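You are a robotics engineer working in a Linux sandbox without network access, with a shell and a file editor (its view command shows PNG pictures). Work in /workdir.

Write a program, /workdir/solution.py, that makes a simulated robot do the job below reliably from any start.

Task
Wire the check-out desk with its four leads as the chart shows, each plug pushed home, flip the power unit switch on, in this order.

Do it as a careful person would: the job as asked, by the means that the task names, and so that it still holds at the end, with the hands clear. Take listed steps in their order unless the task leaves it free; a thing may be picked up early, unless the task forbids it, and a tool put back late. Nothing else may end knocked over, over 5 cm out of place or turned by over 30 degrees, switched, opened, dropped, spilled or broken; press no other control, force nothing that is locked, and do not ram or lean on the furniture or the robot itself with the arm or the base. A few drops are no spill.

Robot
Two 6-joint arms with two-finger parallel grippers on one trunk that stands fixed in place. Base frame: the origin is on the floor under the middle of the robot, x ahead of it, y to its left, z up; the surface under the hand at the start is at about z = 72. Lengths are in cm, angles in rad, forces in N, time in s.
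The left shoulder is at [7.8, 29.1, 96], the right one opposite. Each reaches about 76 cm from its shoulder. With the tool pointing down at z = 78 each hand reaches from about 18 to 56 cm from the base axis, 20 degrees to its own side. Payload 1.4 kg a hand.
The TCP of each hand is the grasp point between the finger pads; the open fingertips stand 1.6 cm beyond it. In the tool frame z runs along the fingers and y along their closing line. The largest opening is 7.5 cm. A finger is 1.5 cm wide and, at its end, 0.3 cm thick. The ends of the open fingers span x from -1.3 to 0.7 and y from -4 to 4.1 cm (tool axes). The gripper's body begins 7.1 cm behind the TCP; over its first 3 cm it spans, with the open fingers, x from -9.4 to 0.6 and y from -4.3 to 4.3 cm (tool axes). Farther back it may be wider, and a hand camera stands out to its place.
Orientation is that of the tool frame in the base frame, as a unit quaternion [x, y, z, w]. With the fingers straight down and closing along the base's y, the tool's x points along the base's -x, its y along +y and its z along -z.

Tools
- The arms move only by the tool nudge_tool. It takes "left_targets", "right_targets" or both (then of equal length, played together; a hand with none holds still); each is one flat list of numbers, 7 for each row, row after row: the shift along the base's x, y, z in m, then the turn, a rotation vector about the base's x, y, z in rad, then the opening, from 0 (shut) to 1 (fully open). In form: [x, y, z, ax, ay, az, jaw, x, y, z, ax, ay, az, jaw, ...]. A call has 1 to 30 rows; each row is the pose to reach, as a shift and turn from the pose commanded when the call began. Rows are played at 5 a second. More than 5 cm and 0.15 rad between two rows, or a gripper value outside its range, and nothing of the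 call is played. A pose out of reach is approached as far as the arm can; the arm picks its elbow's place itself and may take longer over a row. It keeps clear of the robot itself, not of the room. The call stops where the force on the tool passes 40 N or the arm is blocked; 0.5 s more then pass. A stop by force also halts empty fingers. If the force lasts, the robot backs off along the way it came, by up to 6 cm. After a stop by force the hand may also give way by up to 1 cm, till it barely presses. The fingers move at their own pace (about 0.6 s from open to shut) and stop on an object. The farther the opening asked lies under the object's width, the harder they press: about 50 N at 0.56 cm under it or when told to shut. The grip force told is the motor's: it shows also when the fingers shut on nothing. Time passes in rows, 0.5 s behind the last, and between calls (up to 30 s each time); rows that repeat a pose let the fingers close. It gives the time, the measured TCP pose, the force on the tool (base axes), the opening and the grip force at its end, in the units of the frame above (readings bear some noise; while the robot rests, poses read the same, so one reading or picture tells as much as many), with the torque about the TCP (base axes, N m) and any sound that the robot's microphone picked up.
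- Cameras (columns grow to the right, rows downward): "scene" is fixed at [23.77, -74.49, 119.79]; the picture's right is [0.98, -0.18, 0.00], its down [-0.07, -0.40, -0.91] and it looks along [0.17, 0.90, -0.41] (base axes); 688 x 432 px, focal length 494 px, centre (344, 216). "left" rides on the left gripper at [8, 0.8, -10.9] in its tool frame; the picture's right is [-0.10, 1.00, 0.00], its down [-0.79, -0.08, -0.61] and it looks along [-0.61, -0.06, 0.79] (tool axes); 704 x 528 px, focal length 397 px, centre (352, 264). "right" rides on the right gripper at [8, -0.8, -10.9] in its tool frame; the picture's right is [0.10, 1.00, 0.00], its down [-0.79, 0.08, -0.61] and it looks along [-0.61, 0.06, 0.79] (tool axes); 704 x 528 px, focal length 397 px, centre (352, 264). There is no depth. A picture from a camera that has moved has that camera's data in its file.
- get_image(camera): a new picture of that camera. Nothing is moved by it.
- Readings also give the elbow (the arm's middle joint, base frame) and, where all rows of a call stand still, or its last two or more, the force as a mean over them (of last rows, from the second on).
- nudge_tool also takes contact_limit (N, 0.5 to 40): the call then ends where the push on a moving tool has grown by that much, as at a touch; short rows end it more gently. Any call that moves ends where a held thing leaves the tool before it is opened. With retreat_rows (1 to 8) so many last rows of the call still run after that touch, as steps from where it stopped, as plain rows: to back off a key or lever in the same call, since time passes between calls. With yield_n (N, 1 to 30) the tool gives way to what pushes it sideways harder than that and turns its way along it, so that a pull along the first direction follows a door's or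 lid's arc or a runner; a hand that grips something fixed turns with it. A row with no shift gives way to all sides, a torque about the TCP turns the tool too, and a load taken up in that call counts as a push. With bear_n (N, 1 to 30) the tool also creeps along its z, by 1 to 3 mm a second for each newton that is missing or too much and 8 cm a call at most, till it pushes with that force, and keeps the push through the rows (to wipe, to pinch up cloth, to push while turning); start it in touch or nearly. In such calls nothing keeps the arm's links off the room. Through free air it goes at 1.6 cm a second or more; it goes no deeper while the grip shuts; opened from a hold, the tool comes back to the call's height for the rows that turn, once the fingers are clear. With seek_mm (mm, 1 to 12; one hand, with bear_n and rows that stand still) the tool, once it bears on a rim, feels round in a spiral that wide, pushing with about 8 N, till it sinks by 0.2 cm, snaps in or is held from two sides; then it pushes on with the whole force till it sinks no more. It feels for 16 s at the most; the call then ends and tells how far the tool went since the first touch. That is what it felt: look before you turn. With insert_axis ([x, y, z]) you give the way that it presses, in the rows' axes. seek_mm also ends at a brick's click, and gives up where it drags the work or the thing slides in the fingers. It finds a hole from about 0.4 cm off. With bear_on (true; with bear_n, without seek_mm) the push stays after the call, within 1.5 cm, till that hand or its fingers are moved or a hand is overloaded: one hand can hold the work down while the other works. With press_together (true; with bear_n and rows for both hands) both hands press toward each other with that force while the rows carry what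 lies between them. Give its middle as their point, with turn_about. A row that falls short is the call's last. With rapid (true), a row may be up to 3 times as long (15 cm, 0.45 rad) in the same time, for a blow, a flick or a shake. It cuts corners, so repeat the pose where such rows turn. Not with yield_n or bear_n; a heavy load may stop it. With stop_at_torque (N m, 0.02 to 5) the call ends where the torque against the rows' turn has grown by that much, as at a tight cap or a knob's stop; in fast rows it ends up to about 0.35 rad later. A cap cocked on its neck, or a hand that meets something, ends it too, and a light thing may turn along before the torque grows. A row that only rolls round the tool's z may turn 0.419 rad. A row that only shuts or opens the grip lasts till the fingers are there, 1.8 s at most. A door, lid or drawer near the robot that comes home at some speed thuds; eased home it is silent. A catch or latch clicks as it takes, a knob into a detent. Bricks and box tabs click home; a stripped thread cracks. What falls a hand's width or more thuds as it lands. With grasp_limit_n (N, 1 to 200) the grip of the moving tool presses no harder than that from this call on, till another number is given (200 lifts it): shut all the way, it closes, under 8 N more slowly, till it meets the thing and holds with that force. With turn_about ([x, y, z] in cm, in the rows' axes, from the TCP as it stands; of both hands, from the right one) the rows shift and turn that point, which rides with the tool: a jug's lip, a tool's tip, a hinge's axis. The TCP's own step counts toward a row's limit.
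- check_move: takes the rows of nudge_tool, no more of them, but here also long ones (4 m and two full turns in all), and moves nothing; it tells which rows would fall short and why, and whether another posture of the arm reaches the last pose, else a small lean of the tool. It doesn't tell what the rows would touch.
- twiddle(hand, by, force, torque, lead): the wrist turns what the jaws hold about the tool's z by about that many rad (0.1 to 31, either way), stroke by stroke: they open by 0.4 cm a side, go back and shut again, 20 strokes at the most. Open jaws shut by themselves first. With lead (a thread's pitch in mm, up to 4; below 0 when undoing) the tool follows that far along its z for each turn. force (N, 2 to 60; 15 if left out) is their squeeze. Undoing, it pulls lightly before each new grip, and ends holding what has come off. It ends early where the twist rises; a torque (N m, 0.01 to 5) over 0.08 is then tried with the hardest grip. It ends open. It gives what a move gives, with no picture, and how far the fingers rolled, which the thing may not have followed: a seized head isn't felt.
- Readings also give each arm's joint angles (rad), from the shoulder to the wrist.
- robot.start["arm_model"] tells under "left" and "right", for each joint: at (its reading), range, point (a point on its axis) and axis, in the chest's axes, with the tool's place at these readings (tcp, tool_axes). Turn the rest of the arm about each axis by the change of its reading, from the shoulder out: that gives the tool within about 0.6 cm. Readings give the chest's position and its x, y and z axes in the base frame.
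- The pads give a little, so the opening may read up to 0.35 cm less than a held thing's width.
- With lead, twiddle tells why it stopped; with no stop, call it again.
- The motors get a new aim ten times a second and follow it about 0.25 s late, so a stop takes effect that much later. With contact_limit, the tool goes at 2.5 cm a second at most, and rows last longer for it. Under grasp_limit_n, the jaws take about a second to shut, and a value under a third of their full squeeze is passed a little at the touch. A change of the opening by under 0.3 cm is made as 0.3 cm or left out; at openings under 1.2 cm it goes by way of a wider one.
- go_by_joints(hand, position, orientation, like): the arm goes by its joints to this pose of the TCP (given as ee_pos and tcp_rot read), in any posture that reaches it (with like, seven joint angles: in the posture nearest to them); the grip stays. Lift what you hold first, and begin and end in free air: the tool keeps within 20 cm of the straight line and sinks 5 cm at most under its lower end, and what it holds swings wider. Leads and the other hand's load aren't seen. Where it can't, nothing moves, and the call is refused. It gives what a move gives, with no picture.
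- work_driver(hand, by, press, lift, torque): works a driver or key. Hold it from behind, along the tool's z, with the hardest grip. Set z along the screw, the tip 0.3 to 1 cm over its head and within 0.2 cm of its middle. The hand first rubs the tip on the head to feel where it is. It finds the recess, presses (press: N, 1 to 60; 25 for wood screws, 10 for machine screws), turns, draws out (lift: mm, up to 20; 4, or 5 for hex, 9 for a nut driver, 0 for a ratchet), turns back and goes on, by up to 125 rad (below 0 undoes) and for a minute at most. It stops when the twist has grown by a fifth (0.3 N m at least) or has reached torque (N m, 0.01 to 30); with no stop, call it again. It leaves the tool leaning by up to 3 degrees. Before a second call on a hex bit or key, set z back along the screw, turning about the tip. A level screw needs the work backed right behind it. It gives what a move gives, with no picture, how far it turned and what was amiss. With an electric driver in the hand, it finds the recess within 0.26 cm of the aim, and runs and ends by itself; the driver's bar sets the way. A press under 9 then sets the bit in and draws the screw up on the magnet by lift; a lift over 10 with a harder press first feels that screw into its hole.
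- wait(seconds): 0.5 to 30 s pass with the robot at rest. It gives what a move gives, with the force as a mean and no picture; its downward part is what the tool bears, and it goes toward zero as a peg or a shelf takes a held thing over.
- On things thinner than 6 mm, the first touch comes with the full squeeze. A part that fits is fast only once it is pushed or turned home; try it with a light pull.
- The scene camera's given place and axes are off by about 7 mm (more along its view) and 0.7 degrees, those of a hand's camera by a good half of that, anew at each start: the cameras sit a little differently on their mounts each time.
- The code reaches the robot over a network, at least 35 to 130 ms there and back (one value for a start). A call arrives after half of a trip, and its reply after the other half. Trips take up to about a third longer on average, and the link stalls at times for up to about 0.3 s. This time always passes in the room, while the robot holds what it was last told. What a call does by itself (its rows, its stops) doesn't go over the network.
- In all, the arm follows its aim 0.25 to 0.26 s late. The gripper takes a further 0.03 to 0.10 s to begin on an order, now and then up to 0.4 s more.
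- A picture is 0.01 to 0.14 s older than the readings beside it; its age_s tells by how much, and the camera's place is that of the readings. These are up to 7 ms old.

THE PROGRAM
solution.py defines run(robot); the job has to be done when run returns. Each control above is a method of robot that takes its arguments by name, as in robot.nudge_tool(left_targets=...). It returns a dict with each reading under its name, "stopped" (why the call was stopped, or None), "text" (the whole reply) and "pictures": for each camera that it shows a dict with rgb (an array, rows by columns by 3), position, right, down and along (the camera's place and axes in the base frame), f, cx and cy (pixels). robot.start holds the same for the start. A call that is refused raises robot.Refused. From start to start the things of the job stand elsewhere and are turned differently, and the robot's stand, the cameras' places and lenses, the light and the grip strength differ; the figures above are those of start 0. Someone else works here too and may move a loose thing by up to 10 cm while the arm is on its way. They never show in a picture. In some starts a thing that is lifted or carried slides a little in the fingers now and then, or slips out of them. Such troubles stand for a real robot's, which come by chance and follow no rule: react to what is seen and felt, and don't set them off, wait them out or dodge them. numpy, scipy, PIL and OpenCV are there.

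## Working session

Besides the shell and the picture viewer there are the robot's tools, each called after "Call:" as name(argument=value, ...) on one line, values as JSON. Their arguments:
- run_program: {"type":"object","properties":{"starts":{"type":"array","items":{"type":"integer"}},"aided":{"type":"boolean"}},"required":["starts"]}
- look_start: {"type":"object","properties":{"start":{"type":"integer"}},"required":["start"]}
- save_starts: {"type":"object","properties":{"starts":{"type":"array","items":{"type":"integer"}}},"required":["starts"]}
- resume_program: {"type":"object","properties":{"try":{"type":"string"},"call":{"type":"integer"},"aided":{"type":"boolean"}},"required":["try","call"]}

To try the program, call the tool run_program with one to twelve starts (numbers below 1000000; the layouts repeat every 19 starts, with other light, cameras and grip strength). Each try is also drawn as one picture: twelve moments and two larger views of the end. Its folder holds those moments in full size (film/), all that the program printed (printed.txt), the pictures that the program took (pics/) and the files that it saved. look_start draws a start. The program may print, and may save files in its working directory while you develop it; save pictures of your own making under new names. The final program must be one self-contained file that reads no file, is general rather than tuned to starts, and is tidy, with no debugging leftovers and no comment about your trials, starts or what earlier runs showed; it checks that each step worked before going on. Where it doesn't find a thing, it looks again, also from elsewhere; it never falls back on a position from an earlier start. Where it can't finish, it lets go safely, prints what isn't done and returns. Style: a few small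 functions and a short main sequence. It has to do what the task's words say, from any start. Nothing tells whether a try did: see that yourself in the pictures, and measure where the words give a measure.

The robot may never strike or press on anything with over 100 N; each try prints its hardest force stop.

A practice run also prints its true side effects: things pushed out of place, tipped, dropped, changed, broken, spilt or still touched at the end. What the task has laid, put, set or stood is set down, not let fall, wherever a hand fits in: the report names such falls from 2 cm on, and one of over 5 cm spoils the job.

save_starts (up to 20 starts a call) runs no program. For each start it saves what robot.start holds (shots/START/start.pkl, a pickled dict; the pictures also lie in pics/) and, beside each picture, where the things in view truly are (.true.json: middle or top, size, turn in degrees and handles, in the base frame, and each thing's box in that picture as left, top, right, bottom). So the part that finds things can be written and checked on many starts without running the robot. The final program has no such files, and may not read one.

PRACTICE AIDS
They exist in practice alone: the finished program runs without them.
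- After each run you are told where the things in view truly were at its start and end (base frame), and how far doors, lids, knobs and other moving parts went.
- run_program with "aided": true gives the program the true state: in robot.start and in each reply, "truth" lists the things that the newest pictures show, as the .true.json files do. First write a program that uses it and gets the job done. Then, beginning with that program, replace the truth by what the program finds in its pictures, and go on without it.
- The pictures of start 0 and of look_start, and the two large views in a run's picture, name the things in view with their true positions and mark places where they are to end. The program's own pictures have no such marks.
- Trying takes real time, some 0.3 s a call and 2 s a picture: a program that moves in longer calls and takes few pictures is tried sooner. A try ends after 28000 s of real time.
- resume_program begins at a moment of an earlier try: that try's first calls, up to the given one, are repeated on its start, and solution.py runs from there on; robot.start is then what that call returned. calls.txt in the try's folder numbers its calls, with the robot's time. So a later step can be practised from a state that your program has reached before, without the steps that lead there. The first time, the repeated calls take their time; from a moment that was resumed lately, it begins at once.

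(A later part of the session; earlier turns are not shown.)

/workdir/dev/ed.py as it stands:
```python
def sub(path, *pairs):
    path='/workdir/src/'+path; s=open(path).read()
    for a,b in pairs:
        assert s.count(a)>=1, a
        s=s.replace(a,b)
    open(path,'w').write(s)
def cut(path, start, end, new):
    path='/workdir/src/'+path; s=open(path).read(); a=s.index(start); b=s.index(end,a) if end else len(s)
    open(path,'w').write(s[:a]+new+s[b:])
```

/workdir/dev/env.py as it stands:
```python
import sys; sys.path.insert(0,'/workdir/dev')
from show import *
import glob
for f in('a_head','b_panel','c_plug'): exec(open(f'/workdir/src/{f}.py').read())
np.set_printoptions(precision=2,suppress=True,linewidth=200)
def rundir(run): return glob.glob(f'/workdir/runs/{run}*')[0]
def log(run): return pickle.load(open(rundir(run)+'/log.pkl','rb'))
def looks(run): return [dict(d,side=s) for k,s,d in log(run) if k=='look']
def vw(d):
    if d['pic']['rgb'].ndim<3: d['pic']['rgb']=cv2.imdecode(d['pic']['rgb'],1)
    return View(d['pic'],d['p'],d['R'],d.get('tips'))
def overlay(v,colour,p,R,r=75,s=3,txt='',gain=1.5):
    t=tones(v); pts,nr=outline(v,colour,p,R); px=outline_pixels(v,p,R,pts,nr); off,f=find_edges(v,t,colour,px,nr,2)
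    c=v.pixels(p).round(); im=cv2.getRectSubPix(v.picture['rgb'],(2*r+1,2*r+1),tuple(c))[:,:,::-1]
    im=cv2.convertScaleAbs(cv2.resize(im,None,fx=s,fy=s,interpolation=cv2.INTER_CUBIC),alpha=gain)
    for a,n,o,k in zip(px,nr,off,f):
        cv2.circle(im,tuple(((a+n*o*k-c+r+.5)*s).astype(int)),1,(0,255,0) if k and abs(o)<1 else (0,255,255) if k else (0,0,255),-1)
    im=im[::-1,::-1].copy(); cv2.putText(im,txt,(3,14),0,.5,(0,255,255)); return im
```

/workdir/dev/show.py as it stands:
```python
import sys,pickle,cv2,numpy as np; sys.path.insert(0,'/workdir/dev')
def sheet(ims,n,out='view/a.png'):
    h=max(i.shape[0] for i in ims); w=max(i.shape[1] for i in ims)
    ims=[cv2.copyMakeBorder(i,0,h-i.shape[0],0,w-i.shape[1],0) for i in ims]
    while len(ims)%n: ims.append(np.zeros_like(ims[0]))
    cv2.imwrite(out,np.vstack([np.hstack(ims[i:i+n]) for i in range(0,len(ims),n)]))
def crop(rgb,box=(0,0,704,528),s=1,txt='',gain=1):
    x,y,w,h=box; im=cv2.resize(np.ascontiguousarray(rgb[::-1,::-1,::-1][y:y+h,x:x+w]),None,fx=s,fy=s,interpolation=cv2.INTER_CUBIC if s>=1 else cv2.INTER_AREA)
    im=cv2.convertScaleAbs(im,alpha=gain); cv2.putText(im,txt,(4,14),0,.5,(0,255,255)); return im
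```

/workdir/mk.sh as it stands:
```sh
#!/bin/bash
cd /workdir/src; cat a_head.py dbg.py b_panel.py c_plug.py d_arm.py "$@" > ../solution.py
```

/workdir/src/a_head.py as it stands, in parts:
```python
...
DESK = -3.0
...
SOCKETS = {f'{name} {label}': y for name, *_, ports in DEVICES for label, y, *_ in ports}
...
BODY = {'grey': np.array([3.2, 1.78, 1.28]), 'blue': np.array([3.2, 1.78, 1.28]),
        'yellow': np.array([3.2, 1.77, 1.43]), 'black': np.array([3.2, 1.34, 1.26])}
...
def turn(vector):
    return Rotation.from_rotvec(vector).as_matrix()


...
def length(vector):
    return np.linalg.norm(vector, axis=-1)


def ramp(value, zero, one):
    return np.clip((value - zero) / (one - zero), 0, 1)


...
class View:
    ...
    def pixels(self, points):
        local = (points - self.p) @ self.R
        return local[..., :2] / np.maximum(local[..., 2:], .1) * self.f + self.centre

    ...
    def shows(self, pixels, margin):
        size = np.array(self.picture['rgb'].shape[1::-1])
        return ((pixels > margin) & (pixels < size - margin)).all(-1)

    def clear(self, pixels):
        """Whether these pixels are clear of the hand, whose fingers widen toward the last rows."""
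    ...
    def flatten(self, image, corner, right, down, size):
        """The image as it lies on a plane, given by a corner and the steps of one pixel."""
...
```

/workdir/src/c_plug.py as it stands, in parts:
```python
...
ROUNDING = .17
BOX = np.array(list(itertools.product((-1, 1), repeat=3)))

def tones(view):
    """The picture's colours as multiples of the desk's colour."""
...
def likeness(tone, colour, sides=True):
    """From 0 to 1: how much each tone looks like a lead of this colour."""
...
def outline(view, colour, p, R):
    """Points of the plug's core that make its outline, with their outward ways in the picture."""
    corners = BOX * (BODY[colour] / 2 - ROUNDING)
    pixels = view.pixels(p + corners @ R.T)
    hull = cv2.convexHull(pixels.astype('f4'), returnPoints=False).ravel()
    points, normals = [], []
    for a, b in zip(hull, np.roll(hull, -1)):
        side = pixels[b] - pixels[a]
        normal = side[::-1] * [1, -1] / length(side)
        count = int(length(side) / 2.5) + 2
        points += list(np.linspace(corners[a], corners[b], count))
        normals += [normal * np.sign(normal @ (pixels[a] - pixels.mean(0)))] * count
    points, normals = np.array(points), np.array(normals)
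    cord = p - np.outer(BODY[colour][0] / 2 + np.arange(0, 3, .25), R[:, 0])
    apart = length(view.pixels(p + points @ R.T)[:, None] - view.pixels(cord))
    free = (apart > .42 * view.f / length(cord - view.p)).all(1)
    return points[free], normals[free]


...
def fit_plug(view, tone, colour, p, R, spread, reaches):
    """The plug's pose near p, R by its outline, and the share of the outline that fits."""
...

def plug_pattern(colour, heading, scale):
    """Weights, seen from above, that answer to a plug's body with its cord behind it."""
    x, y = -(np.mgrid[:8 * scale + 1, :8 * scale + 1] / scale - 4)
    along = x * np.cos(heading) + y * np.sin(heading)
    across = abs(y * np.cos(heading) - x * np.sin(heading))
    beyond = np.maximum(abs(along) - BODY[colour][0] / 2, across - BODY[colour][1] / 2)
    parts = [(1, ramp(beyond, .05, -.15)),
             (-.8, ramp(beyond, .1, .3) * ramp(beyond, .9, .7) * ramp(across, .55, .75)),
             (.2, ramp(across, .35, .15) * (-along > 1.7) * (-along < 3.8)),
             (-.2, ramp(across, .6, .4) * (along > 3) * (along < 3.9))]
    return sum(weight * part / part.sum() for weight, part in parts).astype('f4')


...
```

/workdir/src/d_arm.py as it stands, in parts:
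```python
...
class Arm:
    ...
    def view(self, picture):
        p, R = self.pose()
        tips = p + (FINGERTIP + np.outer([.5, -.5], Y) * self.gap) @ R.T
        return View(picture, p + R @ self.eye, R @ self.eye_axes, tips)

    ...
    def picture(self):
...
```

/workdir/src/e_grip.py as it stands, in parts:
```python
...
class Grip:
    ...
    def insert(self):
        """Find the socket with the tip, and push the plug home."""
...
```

View /workdir/view/a.png

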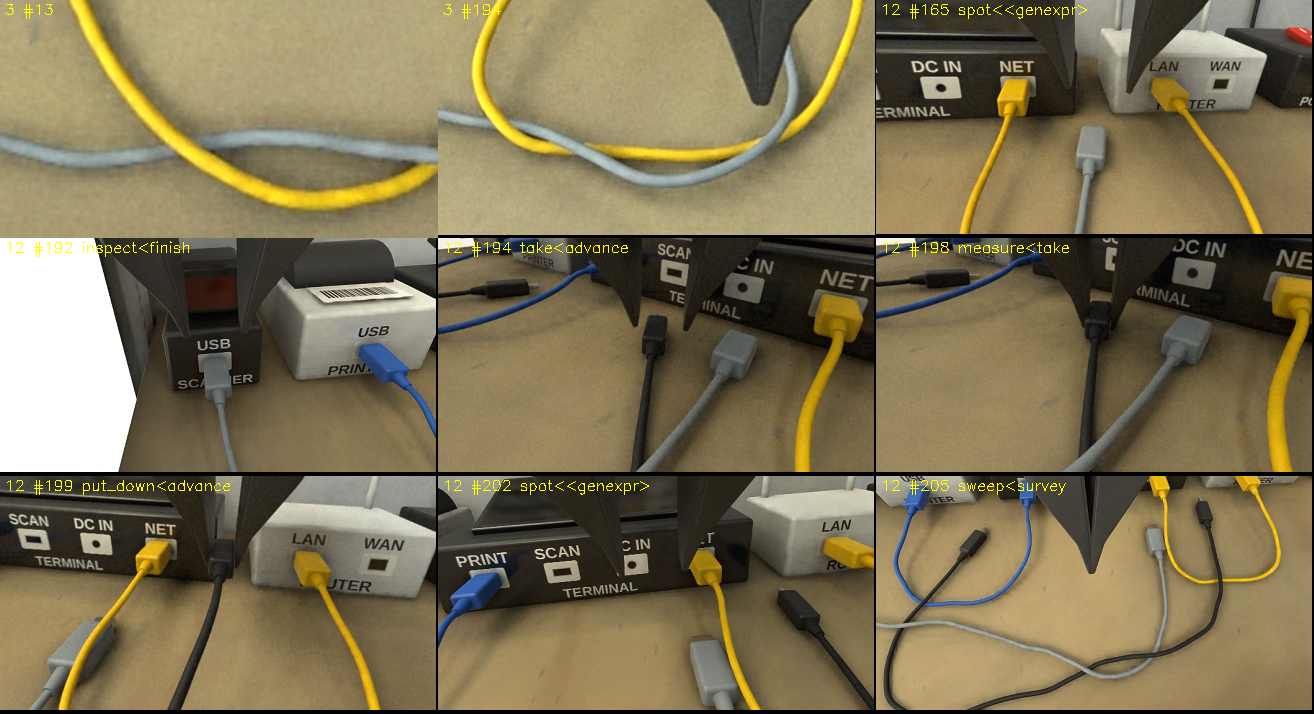

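```bash
cd /workdir && awk '/STEP TERMINAL SCAN None/{f=1} /STEP TERMINAL DC IN None/{f=0} f' runs/013_start12/log.txt | sed -n '/SURVEY/,$p' | sed 's/ tcp.*//' | cut -c1-125 | awk '/^ look/{printf "%s ",$2; next} {print}' | sed -n 2,30p; echo; sed -n 540,566p runs/013_start3/log.txt | grep -v "^ look" | cut -c1-110; rm -f view/a.png;  python - <<'E'
import sys; sys.path.insert(0,'dev')
from env import *
M=looks('013_start12'); L=looks('013_start3')
ims=[crop(vw(M[i]).picture['rgb'],(150,190,420,270),s=.78,txt=f"12 #{i} {M[i]['tag']}",gain=1.4) for i in (209,214,215,217,218,221,18,19,57,70,72,73)]
sheet(ims,4)
E
```

```text
  plan left (0, 30, array([0., 0., 0.]), 0) from [-8.86 -6.76 -2.36] -3 to [-1.6  2.8  0. ]
l 611.2 at [-9.78 -6.52  3.75] e [ 0.67  0.58  0.03 -0.48  0.65  1.32] F [-3.3  4.7  1.3] gap 3.19 
#209    spot [-8.86 -6.76 -2.36] 1.87 [-8.78 -6.75] -2;
l 613.2 at [-9.72 -6.28  0.91] e [ 0.3   0.9   1.74 -1.59 -0.7   1.46] F [-0.3 -0.6  1.9] gap 3.19 
#210 l 614.9 at [-10.    -6.64  -0.59] e [ 0.55  1.27  0.99 -1.09 -0.43  1.14] F [-0.6  0.2  1.7] gap 3.19 
#211 l 616.7 at [-9.79 -6.45 -1.06] e [ 0.69  1.68 -0.6  -1.3   0.58  0.04] F [-4.3  5.2  3. ] gap 3.19 
#212    grasp miss [-0.06  0.25  0.1 ]
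l 618.4 at [-9.56 -6.51 -1.03] e [ 0.52 -0.08  0.71 -0.49 -0.1   0.44] F [-0.2 -0.2  0.3] gap 1.69 
#213 #214    measure 0.64 [ 0.23 -0.02  0.03] [ 0.47  1.23 -0.65] offset [-0.09 -0.    1.57]
l 620.5 at [-9.48 -6.77  2.48] e [ 0.72 -2.28  0.3   0.64  0.16  0.9 ] F [ 0.9 -0.3 -5.4] gap 1.69 
l 622.0 at [-9.6  -3.88  2.7 ] e [ 0.1  -1.88  1.07 -0.29 -0.12  0.08] F [ 3.7 -5.9 -4.2] gap 1.69 
l 623.4 at [-9.1  -2.08  3.18] e [-0.61 -2.05  1.72  2.15  1.75 -0.46] F [ 4.5 -8.1 -4.8] gap 1.69 
l 625.0 at [-8.65 -0.67  3.69] e [-1.72 -2.43  2.49  6.22  5.23 -1.36] F [  5.7 -13.3  -7.8] gap 1.72 
TROUBLE a cord holds the grey plug back
l 627.1 at [-8.46 -0.71  1.82] e [ 0.29  1.09  0.25  2.3   2.26 -0.27] F [-4.   2.   1.1] gap 1.69 
#215 l 628.9 at [-8.68 -0.83  0.28] e [0.18 1.63 1.44 2.03 1.88 0.58] F [ 0.7 -2.   3.1] gap 1.69 
#216 l 630.6 at [-8.6  -0.77 -0.54] e [0.05 1.77 0.18 1.45 2.25 0.42] F [-3.6  1.1  3.3] gap 1.69 
#217 l 632.3 at [-8.53 -0.88 -1.07] e [-0.11  1.6   0.58  1.16  2.27  0.75] F [-4.8  0.3  4.5] gap 1.69 
   put miss [ 0.09 -0.06  0.04]
l 633.7 at [-8.44 -0.67 -1.05] e [-0.47 -0.16  0.99  1.6   0.8  -0.33] F [-0.9 -1.2  0.1] gap 2.99 
l 635.5 at [-8.36 -0.35  1.17] e [-0.13 -1.64  0.32  1.43  0.99  0.22] F [-0.7 -1.  -4.4] gap 3.01 
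l 636.9 at [-8.33 -0.51  6.48] e [ 0.42 -1.09  0.01  1.97  1.02  0.8 ] F [ 1.  -1.3 -4.7] gap 3.01 
  plan left (0, 30, array([0., 0., 0.]), 0) from [-7.5  -0.88 -2.36] -2 to [-1.6  2.8  0. ]
l 638.5 at [-8.54  0.6   3.1 ] e [-0.08  0.83  0.07  0.06 -0.03 -0.23] F [-3.8  2.   0.6] gap 3.01 
#218    spot [-7.5  -0.88 -2.36] 2.04 [-7.59 -0.94] 4;
l 640.4 at [-8.69  0.08  0.8 ] e [ 0.69  1.18  0.09 -0.8   0.72  1.14] F [-2.8  4.4  2.8] gap 2.99 !!  heard: pop
#219 l 642.3 at [-8.42  0.13  0.05] e [ 0.99  2.31  1.52 -2.05 -1.6   1.25] F [-0.5  1.3 10.1] gap 3.26 
#220 l 644.3 at [-8.28  0.13  0.07] e [ 1.24  4.17  0.04 -3.64 -2.79  1.4 ] F [-6.3  7.7 14.7] gap 3.23 
#221    grasp miss [0.31 0.74 1.32]

   measure 0.88 [ 0.11 -0.02  0.01] [-0.05  1.02 -0.35] offset [-0.16  0.    1.56]
l 438.2 at [-6.17 -3.36  3.01] e [ 0.04 -2.2  -1.1   2.49  0.69 -0.68] F [-0.3  0.1 -3. ] gap 1.68 
l 439.5 at [-9.53 -3.23  2.38] e [ 0.54 -2.84  0.76  0.57  0.79  0.46] F [ 4.2 -2.4 -2.9] gap 1.68 
l 441.1 at [-9.41  1.18  2.42] e [ 0.08 -2.96  1.12  0.49 -0.54 -0.78] F [ 3.3 -2.8 -3.2] gap 1.68 
l 442.6 at [-9.43  5.83  2.47] e [ 0.44 -2.98  0.94  0.91 -0.25 -0.68] F [ 4.8 -2.2 -2.3] gap 1.68 
l 444.2 at [-9.52 10.28  2.55] e [ 0.48 -2.94  0.8   1.11 -0.42 -0.56] F [ 4.2 -1.6 -2.3] gap 1.68 
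l 445.7 at [-9.59 14.61  2.68] e [ 0.36 -2.8   0.81  0.89 -0.5  -0.62] F [ 4.3 -2.3 -2.8] gap 1.68 
l 447.3 at [-9.56 18.86  2.6 ] e [ 0.02 -3.01  0.72  1.25 -0.57 -1.  ] F [ 4.7 -0.6 -3.4] gap 1.68 
l 448.9 at [-9.2  23.45  2.91] e [-0.25 -2.7  -0.76  3.03 -0.84 -1.22] F [ 0.  -0.4 -3.9] gap 1.68 
TROUBLE a cord holds the grey plug back
l 450.5 at [-8.66 23.35  1.34] e [-0.12 -1.19 -0.25  0.5  -0.56  0.11] F [-4.1 -0.4  1.7] gap 1.68 
l 452.0 at [-8.42 23.57  0.16] e [-0.02 -0.94  0.98  1.05  0.82 -1.07] F [-0.2 -0.7  3. ] gap 1.68 
l 453.5 at [-8.02 23.33 -0.45] e [ 0.35 -0.9   0.31  0.88  1.03 -1.1 ] F [-2.7 -0.5  3.8] gap 1.68 
l 455.4 at [-8.03 23.55 -0.74] e [ 0.4  -0.5   1.1   2.02  1.02 -0.84] F [-1.4  0.8  5.1] gap 1.68 
   put miss [0.56 0.1  0.42]
l 456.8 at [-7.97 23.68 -0.73] e [ 0.19 -2.07  0.6   2.28 -0.1  -0.58] F [-0.3  1.5 -0.7] gap 3.0 
l 458.3 at [-8.15 23.68  1.34] e [ 0.2  -2.79 -0.12  2.65 -0.03 -0.61] F [ 1.  -0.3 -4.2] gap 3.0 
l 459.7 at [-8.38 23.78  6.48] e [ 0.37 -2.09 -0.67  2.62  0.11 -0.77] F [-1.  -0.6 -1.9] gap 3.0 
  plan left (0, 30, array([0., 0., 0.]), 0) from [-7.5  23.34 -2.36] -5 to [-5.   28.   -2.36]
l 461.3 at [-9.09 23.29  3.74] e [ 0.34 -0.46 -1.19  1.96 -0.52 -0.11] F [-4.3  0.2  1. ] gap 3.3 
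   spot [-7.5  23.34 -2.36] 1.80 [-7.42 24.02] 31;
  plan left (0, 30, array([0., 0., 0.]), 0) from [-7.42 24.02 -2.37] 31 to [-5.   28.   -2.36]
```

View /workdir/view/a.png

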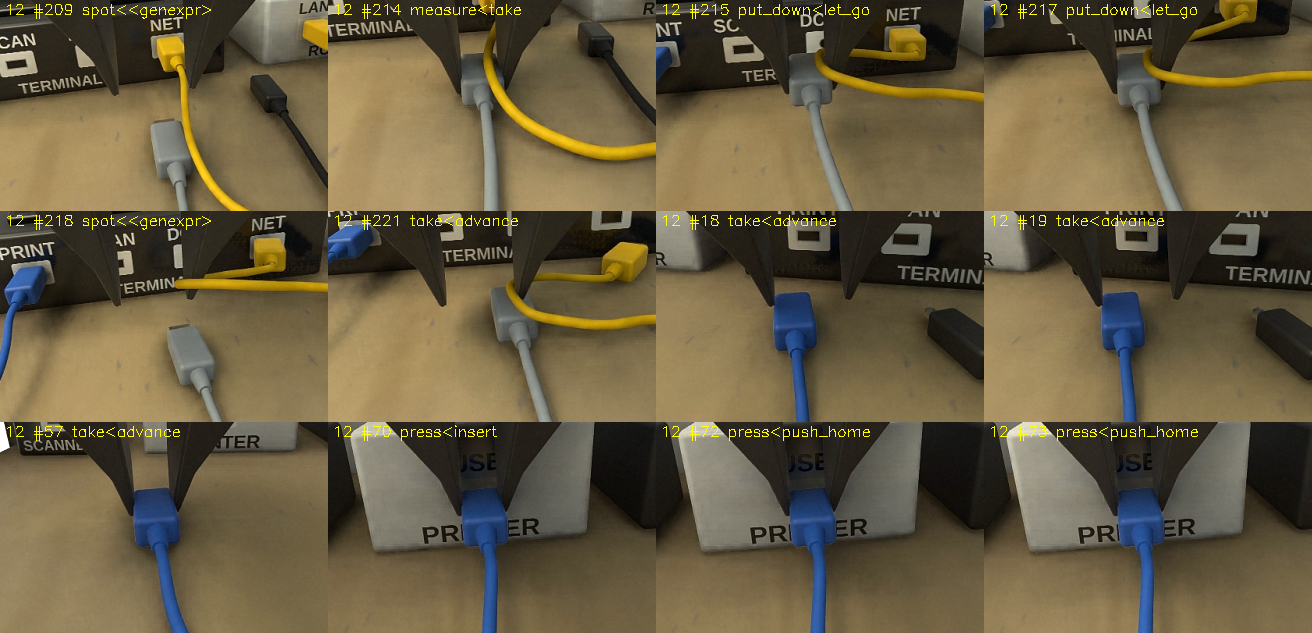

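```bash
cd /workdir && for r in 12 3; do awk '/STEP PRINTER USB None/{f=1} /STEP POWER DC OUT 2/{f=0} f' runs/013_start$r/log.txt | grep "spot \|grasp miss\|measure \|pressed\|level\|TROUBLE\|!!\|inspect " | cut -c1-200 | sed 's/; the commanded.*//;s/stopped in row//' ; echo; done; grep -h "grasp miss" runs/01[23]*/log.txt | tr -d '[]' | awk '{for(i=3;i<=5;i++){s[i]+=$i;q[i]+=$i*$i; if(($i>0.4)||($i<-0.4))b[i]++};n++}END{for(i=3;i<=5;i++)print s[i]/n,sqrt(q[i]/n-(s[i]/n)^2),b[i],n}';  rm -f view/a.png;  python - <<'E'
import sys; sys.path.insert(0,'dev')
from env import *
M=looks('013_start12'); L=looks('013_start3')
ims=[crop(vw(L[i]).picture['rgb'],(210,210,280,200),s=1.17,txt=f"3 #{i} {L[i]['tag']}",gain=1.4) for i in (42,45,48,50,57,59,62,72)]
sheet(ims,4)
E
```

```text
   spot [-11.72  25.28  -2.37] 2.11 [-11.74  25.5 ] 11;
   spot [-11.74  25.5   -2.39] 2.08 [-11.79  25.48] 11;
   grasp miss [ 0.92 -0.01  0.35]
   measure 0.94 [ 0.38 -0.01  0.06] [-0.23  0.52 -0.49] offset [1.07 0.   1.26]
   measure 0.95 [-0.05 -0.    0.03] [-0.2   0.41  0.01] offset [ 0.71 -0.01  1.42]
   pressed 12 nose [ 0.49 -0.01 -0.08] [-0.2  0.4 -0.2] None
l 190.0 at [-2.1  21.78  1.65] e [0. 0. 0. 0. 0. 0.] F [ 0.5 -0.4 -1. ] gap 1.67 !!  12 (left hand): the arm was blocked (hand on something outside)
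   pressed 22 nose [ 0.51 -0.02 -0.08] [-0.3  0.4 -0.2] None
l 192.9 at [-2.09 21.82  1.61] e [0. 0. 0. 0. 0. 0.] F [-0.5 -0.4 -1.8] gap 1.67 !!  11 (left hand): the arm was blocked (hand on something outside)
   pressed 24 nose [ 0.51 -0.02 -0.08] [-0.4  0.3 -0.3] None
l 195.8 at [-2.01 21.85  1.69] e [0. 0. 0. 0. 0. 0.] F [ 2.3 -0.5 -3.3] gap 1.67 !!  11 (left hand): the arm was blocked (hand on something outside)
   pressed 26 nose [ 0.5  -0.01 -0.08] [-0.5  0.2 -0.4] None
l 198.7 at [-2.01 21.81  1.68] e [0. 0. 0. 0. 0. 0.] F [ 1.7 -0.2 -3. ] gap 1.67 !!  11 (left hand): the arm was blocked (hand on something outside)
   pressed 30 nose [ 0.5  -0.01 -0.08] [-0.5  0.1 -0.5] None
TROUBLE the plug jams in PRINTER USB
   spot [-5.   21.9  -2.36] 1.88 [-4.76 22.15] -13;
   spot [-4.76 22.15 -2.39] 2.14 [-4.82 22.15] -14;
   grasp miss [0.1  0.03 0.06]
   measure 0.95 [0.08 0.   0.03] [-0.01  0.07  1.34] offset [-0.08 -0.    1.47]
   measure 0.97 [ 0.03  0.   -0.03] [0.12 0.6  0.09] offset [-0.16  0.    1.48]
   pressed 12 nose [ 0.44  0.04 -0.03] [-0.1  0.4 -0.1] None
l 255.9 at [-2.5  21.83  1.25] e [-0.12  0.88 -0.11 -3.84 -0.2  -0.06] F [-8.4  0.4  5. ] gap 1.69 !!  heard: snap
   pressed 22 nose [ 0.91  0.05 -0.02] [-0.3  0.4  0.2] snap
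   inspect PRINTER USB 0.99 [-0.02  0.01  0.01]

   spot [-16.17  25.    -2.36] 2.04 [-15.01  26.07] 22;
   spot [-15.01  26.07  -2.39] 2.05 [-15.01  26.11] 24;
   grasp miss [-0.35 -0.13  0.09]
   measure 0.97 [ 0.27 -0.01  0.  ] [ 0.07  0.34 -0.34] offset [-0.3   0.    1.61]
   measure 0.7 [ 0.22 -0.01 -0.17] [-0.01  1.59 -0.16] offset [-0.53 -0.01  1.75]
   pressed 12 nose [ 0.33  0.04 -0.28] [-0.1  0.6  0. ] None
   pressed 22 nose [ 0.47  0.04 -0.5 ] [-0.1  0.8 -0. ] None
l 165.4 at [-3.36 21.77  0.84] e [0. 0. 0. 0. 0. 0.] F [-0.6  0.3  0. ] gap 1.68 !!  11 (left hand): the arm was blocked
   pressed 24 nose [ 0.43  0.04 -0.53] [-0.   0.9  0.2] None
l 168.1 at [-3.25 21.81  0.8 ] e [0. 0. 0. 0. 0. 0.] F [-0.7 -0.8 -1.4] gap 1.68 !!  11 (left hand): the arm was blocked
   pressed 26 nose [ 0.47  0.05 -0.51] [-0.   0.8  0.3] None
l 170.8 at [-3.31 21.78  0.8 ] e [0. 0. 0. 0. 0. 0.] F [-1.3 -0.3 -1.3] gap 1.68 !!  11 (left hand): the arm was blocked
   pressed 30 nose [ 0.45  0.05 -0.52] [-0.   0.8  0.3] None
TROUBLE the plug jams in PRINTER USB
   spot [-5.   21.78 -2.36] 2.06 [-4.42 21.42] -9;
   spot [-4.42 21.42 -2.34] 2.07 [-4.47 21.43] -9;
   grasp miss [-0.31  0.02  0.03]
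   measure 0.91 [ 0.06 -0.01  0.04] [-0.1  -1.56  0.67] offset [-0.43 -0.    1.63]
   measure 0.97 [ 0.03  0.   -0.01] [ 0.03 -0.7   0.23] offset [-0.5  -0.01  1.63]
   pressed 12 nose [ 0.49  0.01 -0.14] [0.  0.3 0. ] None
l 216.3 at [-2.75 21.91  1.09] e [ 0.2   0.38 -0.85 -1.5   0.29 -0.19] F [-8.1  0.7  3.7] gap 1.68 !!  heard: snap
   pressed 22 nose [ 0.97  0.04 -0.12] [ 0.1 -0.2  0. ] snap
   inspect PRINTER USB 0.97 [-0.1   0.02  0.01]

0.0368966 0.155066 6 290
0.00286207 0.116881 3 290
0.126 0.127392 6 290
```

View /workdir/view/a.png

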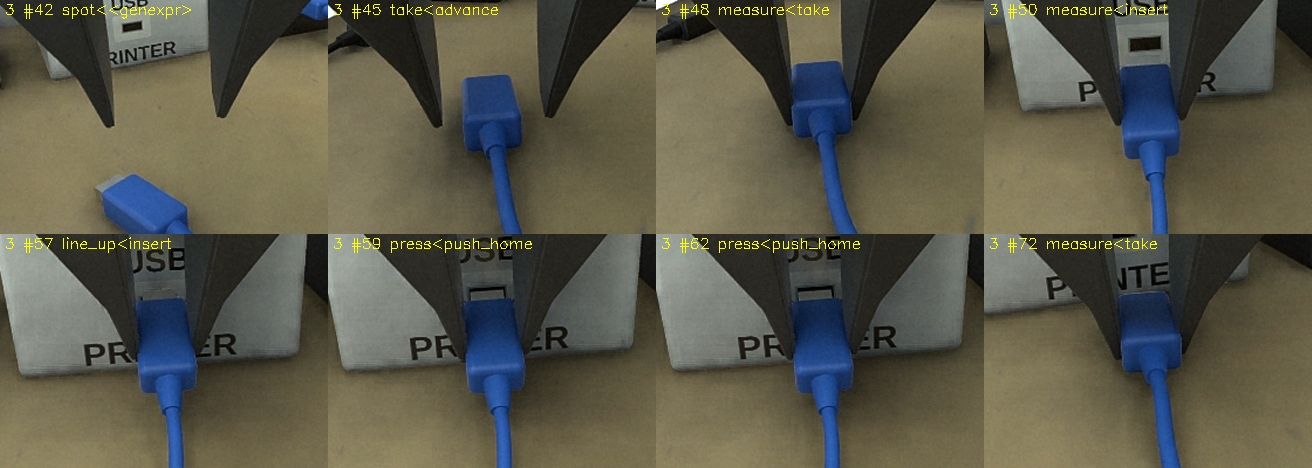

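```bash
cd /workdir && cat > dev/slide.py <<'E'
import sys,glob; sys.path.insert(0,'dev')
from env import *
def edges(view):
    g=cv2.GaussianBlur(np.log(view.picture['rgb'].astype('f4')+10),(0,0),1.2)
    return np.dstack([cv2.Sobel(g,-1,1,0),cv2.Sobel(g,-1,0,1)])
def patch(view,pixel,r):
    return cv2.getRectSubPix(view.picture['rgb'],(2*r+1,2*r+1),tuple(pixel))
out=[]
for r in sorted(glob.glob('runs/01[23]*')):
    L=looks(r[5:]+'/'); last=None
    for i,d in enumerate(L[:700]):
        if d['tag']=='measure<take': last=d
        if d['tag']=='measure<insert':
            n=last['notes'][-1]; a,b=vw(last),vw(d)
            px=a.pixels(n['p']+n['R']@[-1.6,0,-.2])
            A,B=patch(a,px,28),patch(b,px,53)
            A,B=[(np.log(x.astype('f4')+10)) for x in (A,B)]
            A,B=[cv2.Sobel(cv2.GaussianBlur(x,(0,0),1.2),-1,0,1)[2:-2,2:-2] for x in (A,B)]
            m=cv2.matchTemplate(B,A,cv2.TM_CCOEFF_NORMED); _,s,_,loc=cv2.minMaxLoc(m)
            out.append((r[5:].replace('_start','/'),i,n['colour'],loc[0]-25,loc[1]-25,round(s,2),round(float(m[25,25]),2)))
for c in BODY:
    o=[x for x in out if x[2]==c]; v=np.array([x[3:] for x in o]); print(c,len(o),'dv',np.unique(v[:,1],return_counts=True),'min score',v[:,2].min())
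    print('   ',[x[:2]+x[3:] for x in o if max(abs(x[3]),abs(x[4]))>2])
E
sed -i "s#def rundir(run): .*#def rundir(run): return (glob.glob(f'/workdir/runs/{run}') or glob.glob(f'/workdir/runs/{run}*'))[0]#" dev/env.py; python dev/slide.py
```

```text
grey 35 dv (array([-9., -6., -1.,  0.,  1.]), array([ 1,  1,  1, 25,  7])) min score 0.25
    [('012/14', 227, -1, -6, 0.55, 0.12), ('013/2', 189, -1, -9, 0.45, 0.19)]
blue 38 dv (array([-25.,  -1.,   0.]), array([ 1,  1, 36])) min score 0.41
    [('013/3', 50, -6, -25, 0.41, -0.21)]
yellow 39 dv (array([-4., -3.,  0.,  1.]), array([ 1,  2, 30,  6])) min score 0.71
    [('012/0', 103, 0, -3, 0.78, 0.36), ('013/2', 104, 0, -3, 0.85, 0.33), ('013/3', 128, 0, -4, 0.72, 0.24)]
black 33 dv (array([0., 1.]), array([32,  1])) min score 0.34
    []
```

```bash
cd /workdir && rm -f view/a.png; awk '/^ look/{n=$2} /   spot/{print n,$0} /TROUBLE|STEP|grasp miss|!!/{print n,$0}' runs/013_start3/log.txt | cut -c1-100 | awk '{k=$0; sub(/^[^ ]* */,"",k); k=substr(k,1,14); if(k!=p) print; p=k}' | sed -n '/STEP SCANNER USB 28/,$p' | grep -v "not to be seen" | head -48;  python - <<'E'
import sys; sys.path.insert(0,'dev')
from env import *
L=looks('013_start3')
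ims=[crop(vw(L[i]).picture['rgb'],(150,200,420,328),s=.78,txt=f"3 #{i} {L[i]['tag']}",gain=1.4) for i in (169,171,173,196,333,334,973,974)]
sheet(ims,4)
E
```

```text
#158 STEP SCANNER USB 28
#159    spot [-5.89 -4.65 -2.36] 2.10 [-5.3  -3.98] -36; 1.37 [ -1.35 -15.8 ] 86;
#160    spot [-5.3  -3.98 -2.38] 2.06 [-5.32 -3.99] -37;
#163    grasp miss [-0.08 -0.02  0.08]
#165 TROUBLE a cord holds the grey plug back
#169    spot [-7.5  23.34 -2.36] 1.80 [-7.42 24.02] 31;
#170    spot [-7.42 24.02 -2.37]
#197    spot [-7.44 23.88 -2.35]
#223 TROUBLE no hand can move the grey plug
#224    spot [-7.47 23.88 -2.35]
#251    spot [-7.45 23.89 -2.35]
#278    spot [-7.46 23.88 -2.35]
#305    spot [-7.48 23.88 -2.35]
#331 STEP TERMINAL SCAN -2.8
#399 TROUBLE no hand can move the grey plug
#419 STEP SCANNER USB None
#420    spot [-7.55 24.26 -2.36]
#447    spot [-7.44 23.91 -2.35]
#474    spot [-7.43 23.89 -2.35]
#540 TROUBLE no hand can move the grey plug
#541    spot [-7.52 24.28 -2.36]
#568    spot [-7.47 23.88 -2.35]
#622    spot [-7.49 23.89 -2.35]
#649    spot [-7.46 23.88 -2.35]
#676    spot [-7.47 23.88 -2.35]
#703    spot [-7.45 23.88 -2.35]
#730    spot [-7.46 23.89 -2.35]
#757    spot [-7.47 23.88 -2.35]
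#783 STEP POWER DC OUT -14.3
#784    spot [-5.    2.8  -2.37] 1.77 [-4.85  2.77] 6; 1.44 [-3.26 15.21] -93;
#787    grasp miss [ 0.25 -0.01  0.09]
#792 STEP TERMINAL SCAN None
#960 STEP TERMINAL DC IN None
#961    spot [-5.   15.   -2.37] 1.76 [-2.59 14.43] -58;
#962    spot [-2.59 14.43 -2.36] 1.94 [-2.81 14.22] -50;
#963    spot [-2.81 14.22 -2.38] 1.95 [-2.78 14.31] -50;
#966    grasp miss [-0.01 -0.01  0.11]
#972    spot [-5.   -2.8  -2.37] 1.47 [-4.06  0.18] -57; 1.75 [ -4.71 -14.24] -16;
#973    spot [-4.06  0.18 -2.37]
#980    spot [-4.26 -0.12 -2.37]
#987    spot [-4.2  -0.2  -2.37]
#994    spot [-4.21 -0.2  -2.37]
#1001    spot [-4.23 -0.17 -2.37]
#1007 TROUBLE the black plug is not where it was seen
#1008    spot [-4.31 -0.07 -2.37]
#1015    spot [-4.21 -0.19 -2.37]
#1022    spot [-4.28 -0.1  -2.37]
#1029    spot [-4.25 -0.01 -2.37]
```

View /workdir/view/a.png

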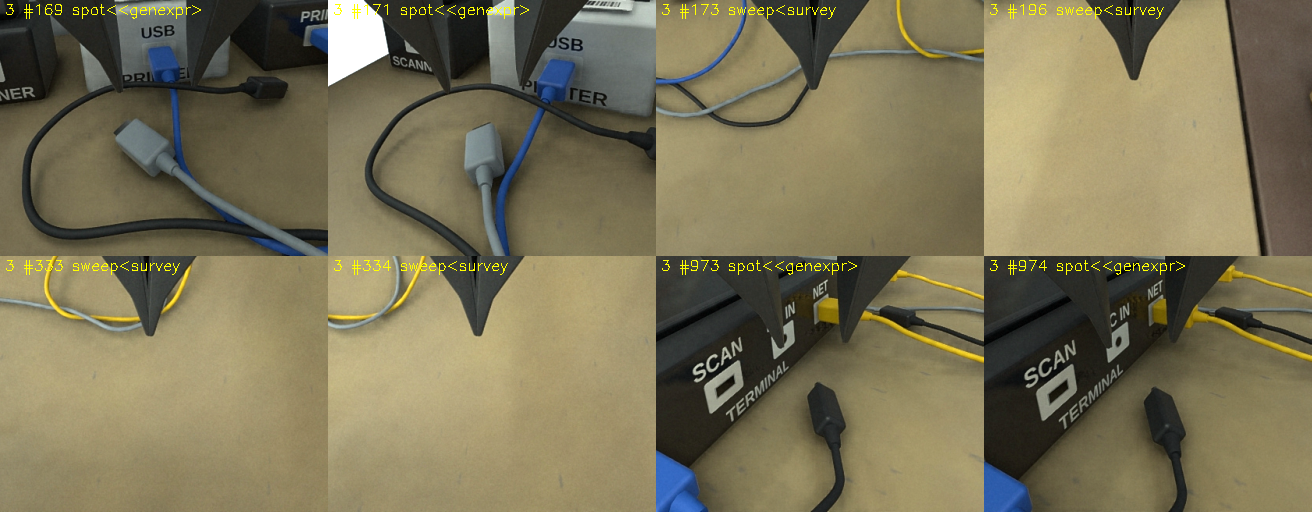

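```bash
cd /workdir && rm -f view/a.png; python - <<'E'
import sys; sys.path.insert(0,'dev')
from env import *
ims=[]
for r,ids in (('013_start3',(1286,1289,1290)),('013_start9',(169,)),('013_start2',(222,)),('012_start15',(354,381)),('013_start12',(297,))):
    L=looks(r)
    for i in ids:
        d=L[i]; n=d['notes'][-1]; ims.append(overlay(vw(d),n['colour'],n['p'],n['R'],r=54,txt=f"{r[9:]} #{i} {n['share']:.2f}"))
sheet(ims,4)
E
```

```text
(no output)
```

View /workdir/view/a.png

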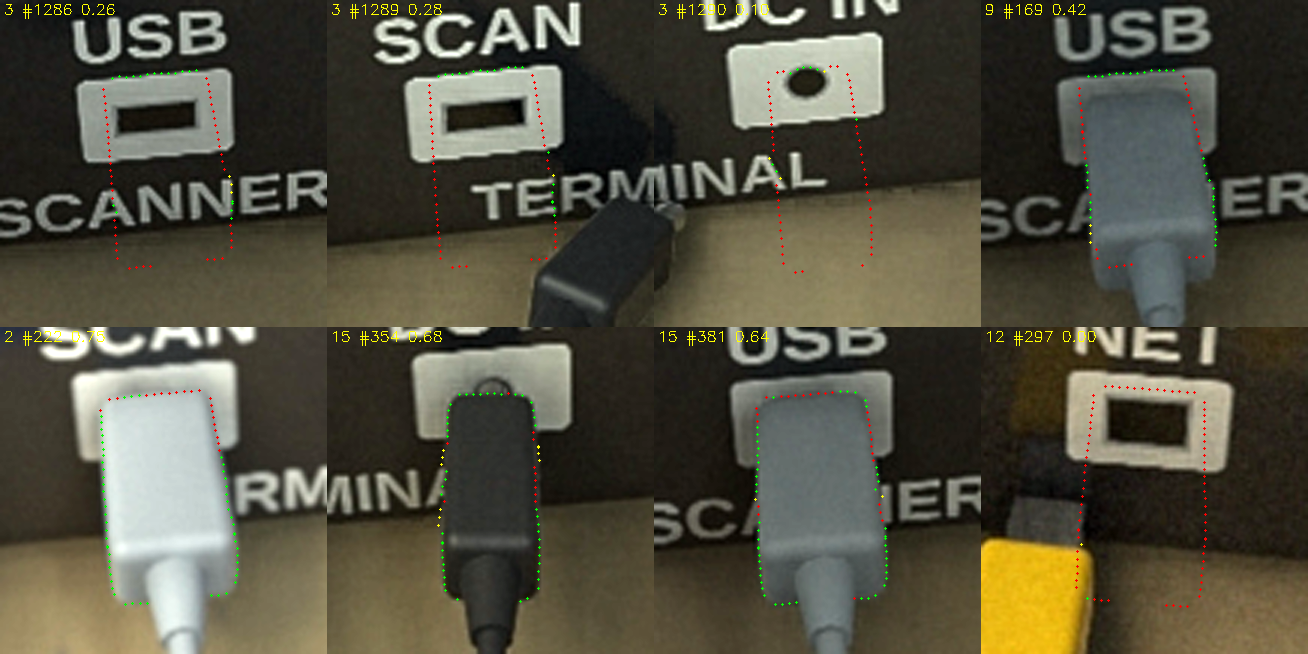

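```bash
cd /workdir && cp -r src src_013 && python - <<'E'
import sys; sys.path.insert(0,'dev')
from ed import *
sub('c_plug.py',
("""    free = (apart > .42 * view.f / length(cord - view.p)).all(1)
""","""    free = (apart > .42 * view.f / length(cord - view.p)).all(1)
    free &= (p + points @ R.T)[:, 0] < max(-1, p[0])
"""),
('''"""Points of the plug's core that make its outline, with their outward ways in the picture."""''',
 '''"""Points of the plug's core that make its outline, with their outward ways in the picture.

    Those near the cord or the panel are left out.
    """'''))
cut('c_plug.py','def plug_pattern',None,'''def plug_pattern(colour, along, across):
    """Weights and areas, seen from above, that answer to a plug's body with its cord behind it."""
    beyond = np.maximum(abs(along) - BODY[colour][0] / 2, across - BODY[colour][1] / 2)
    return [(1, ramp(beyond, .05, -.15)),
            (-.8, ramp(beyond, .1, .3) * ramp(beyond, .9, .7) * ramp(across, .55, .75)),
            (.2, ramp(across, .35, .15) * (-along > 1.7) * (-along < 3.8)),
            (-.2, ramp(across, .6, .4) * (along > 3) * (along < 3.9))]


def cord_pattern(colour, along, across):
    return [(1, ramp(across, .25, .05) * (abs(along) < 1.5)),
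            (-2, ramp(across, .5, .7) * (across < 1.4) * (abs(along) < 1.5))]


def matches(view, tone, colour, pattern, height, scale=6):
    """Score, place and heading of the matches of a pattern, at this height over the desk."""
    like = likeness(tone, colour, sides=False).astype('f4')
    like *= view.clear(np.dstack(np.meshgrid(*map(np.arange, like.shape[::-1]))))
    corner = np.array([0, 46, DESK + height])
    flat = view.flatten(like, corner, -Y / scale, -X / scale, (92 * scale, 32 * scale)).clip(0, 1)
    x, y = -(np.mgrid[:8 * scale + 1, :8 * scale + 1] / scale - 4)
    headings, scores = np.radians(np.arange(-180, 180, 15)), []
    for cos, sin in zip(np.cos(headings), np.sin(headings)):
        parts = pattern(colour, x * cos + y * sin, abs(y * cos - x * sin))
        weights = sum(weight * part / part.sum() for weight, part in parts).astype('f4')
        scores.append(cv2.filter2D(flat, -1, weights, borderType=cv2.BORDER_CONSTANT))
    best, which = np.max(scores, 0), np.argmax(scores, 0)
    while best.max() > .6:
        _, score, _, (column, row) = cv2.minMaxLoc(best)
        cv2.circle(best, (column, row), int(2.4 * scale), 0, -1)
        yield score, corner - np.array([row + .5, column + .5, 0]) / scale, headings[which[row, column]]


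def find_plugs(view, colour):
    """Quality and pose of each plug of this colour that lies on the desk in clear view."""
    tone, size, plugs = tones(view), BODY[colour], []
    for score, top, heading in matches(view, tone, colour, plug_pattern, size[2] - .2):
        start, flat = top - (size[2] / 2 - .2) * Z, turn(Z * heading)
        p, R, share = fit_plug(view, tone, colour, start, flat, (.5, .5, .03, .01, .01, .2), (8, 5, 3, 2))
        for roll, pitch in ASKEW if share < .6 else ():
            fit = fit_plug(view, tone, colour, start + .25 * Z, flat @ turn([roll, pitch, 0]),
                           (.7, .5, .15, .15, .1, .25), (10, 7, 5, 3, 2))
            if fit[2] - .15 > share:
                p, R, share = *fit[:2], fit[2] - .15
        ends = view.pixels(p + np.outer([-2.5, 2.5], R[:, 0]))
        body = p + BOX * size / 2 @ R.T
        if (share > .45 and -30 < p[0] and body[:, 0].max() < .2 and view.shows(ends, 0).all()
                and view.clear(view.pixels(body)).all()):
            plugs.append((share + score, p, R))
    return plugs


def end_face(view, pixel, radius):
    """The crosswise edges in the picture round the rear end of a held plug."""
    rgb = cv2.getRectSubPix(view.picture['rgb'], (2 * radius + 1,) * 2, tuple(pixel))
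    return cv2.Sobel(cv2.GaussianBlur(np.log(rgb.astype('f4') + 10), (0, 0), 1.2), -1, 0, 1)[2:-2, 2:-2]


def slide(before, after, pixel):
    """By how many pixels the rear end of a held plug has moved between two views."""
    match = cv2.matchTemplate(end_face(after, pixel, 53), end_face(before, pixel, 28), cv2.TM_CCOEFF_NORMED)
    return length(np.array(cv2.minMaxLoc(match)[3]) - 25)
''')
sub('c_plug.py',("BOX = np.array","# roll and pitch of a plug that is propped up by a cord\nASKEW = [(0, .2), (.45, .15), (-.45, .15)]\nBOX = np.array"))
E
cat > dev/chk.py <<'E'
import sys,glob,time; sys.path.insert(0,'dev')
from env import *
res={}
for r in ['012_start15','012_start17','013_start2','013_start9','013_start12','013_start3','013_start10']:
    for i,d in enumerate(looks(r)[:1300]):
        if d['tag'].startswith('inspect'):
            n=d['notes'][-1]; v=vw(d); y=min(SOCKETS.values(),key=lambda y:abs(y-n['p'][1])); seat=np.array([-1.6,y,0])
            p,R,s=fit_plug(v,tones(v),n['colour'],seat-.2*X,np.eye(3),(.5,.05,.05,.01,.03,.03),(9,5,3,2))
            res.setdefault((n['colour'],y,bool(n['share']>.35)),[]).append((s,p[0]+1.6,n['share'],n['p'][0]+1.6))
for k in sorted(res):
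    a=np.array(res[k]); print(k,len(a),'share',np.percentile(a[:,0],[0,50,100]),'x',np.percentile(a[:,1],[0,15,50,100]),'| old',a[:,2].min().round(2),np.percentile(a[:,3],[0,50,100]))
L=looks('013_start3'); ims=[]
for i,c in ((169,'grey'),(171,'grey'),(172,'grey'),(159,'grey'),(973,'black'),(974,'black'),(972,'black'),(784,'black')):
    v=vw(L[i]); t=time.time(); f=find_plugs(v,c); print(i,round(time.time()-t,1),[(round(q,2),p,np.degrees(Rotation.from_matrix(R).as_euler('xyz')).round()) for q,p,R in f])
    for q,p,R in f: ims.append(overlay(v,c,p,R,r=40,txt=f'{i} {q:.2f}'))
sheet(ims,5)
E
rm -f view/a.png; python dev/chk.py | sed 's/array//g;s/np.float64//g'
```

```text
('black', -37.5, True) 15 share [0.57 0.68 0.79] x [-0.03 -0.02  0.01  0.07] | old 0.69 [-0.05 -0.01  0.03]
('black', -2.8, False) 1 share [0.03 0.03 0.03] x [-0.21 -0.21 -0.21 -0.21] | old 0.1 [-0.29 -0.29 -0.29]
('black', -2.8, True) 15 share [0.56 0.58 0.72] x [-0.61 -0.04 -0.01  0.06] | old 0.68 [-0.64 -0.04  0.03]
('blue', 8.4, True) 15 share [0.96 1.   1.  ] x [-0.16 -0.12 -0.09 -0.03] | old 0.99 [-0.15 -0.09 -0.04]
('blue', 21.8, True) 15 share [0.88 0.98 1.  ] x [-0.2  -0.11 -0.08 -0.02] | old 0.93 [-0.18 -0.08 -0.02]
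('grey', 2.8, False) 1 share [0.16 0.16 0.16] x [-0.07 -0.07 -0.07 -0.07] | old 0.28 [0.46 0.46 0.46]
('grey', 2.8, True) 13 share [0.81 0.9  0.94] x [-0.23 -0.13 -0.08 -0.02] | old 0.61 [-0.23 -0.07  0.48]
('grey', 34.5, False) 1 share [0.06 0.06 0.06] x [-0.27 -0.27 -0.27 -0.27] | old 0.26 [0.43 0.43 0.43]
('grey', 34.5, True) 13 share [0.64 0.74 0.86] x [-0.1  -0.09 -0.06 -0.01] | old 0.42 [-0.1  -0.05  0.42]
('yellow', -20.2, True) 15 share [0.83 0.86 0.9 ] x [-0.05 -0.02  0.03  0.04] | old 0.88 [-0.05  0.03  0.05]
('yellow', -8.4, False) 1 share [0.04 0.04 0.04] x [0.3 0.3 0.3 0.3] | old 0.0 [0.06 0.06 0.06]
('yellow', -8.4, True) 15 share [0.72 0.88 0.98] x [-0.04 -0.04 -0.02  0.02] | old 0.86 [-0.05 -0.02  0.02]
169 0.3 [((1.8), ([-7.42, 24.02, -2.37]), ([-0., -0., 32.]))]
171 0.7 [((1.95), ([-7.83, 24.11, -1.94]), ([-22.,   5.,  28.]))]
172 0.6 [((1.96), ([-7.84, 24.1 , -1.92]), ([-23.,   4.,  29.]))]
159 0.5 [((2.09), ([-5.29, -3.98, -2.38]), ([ -0.,   0., -36.])), ((1.53), ([ -1.82, -15.39,  -1.98]), ([ 3.,  6., 71.]))]
973 0.5 [((1.89), ([-4.53,  0.11, -2.07]), ([ 38.,   1., -53.]))]
974 0.5 [((1.88), ([-4.53,  0.08, -2.09]), ([ 38.,   1., -52.])), ((1.49), ([ -4.79, -14.38,  -2.38]), ([  0.,   0., -13.]))]
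972 0.5 [((1.8), ([-4.27,  0.21, -2.1 ]), ([ 43.,   5., -50.])), ((1.78), ([ -4.71, -14.24,  -2.36]), ([  0.,   1., -16.]))]
784 0.4 [((1.77), ([-4.85,  2.78, -2.38]), ([-0.,  0.,  6.])), ((1.73), ([-3.98, 14.86, -1.79]), ([  3.,  13., -77.]))]
```

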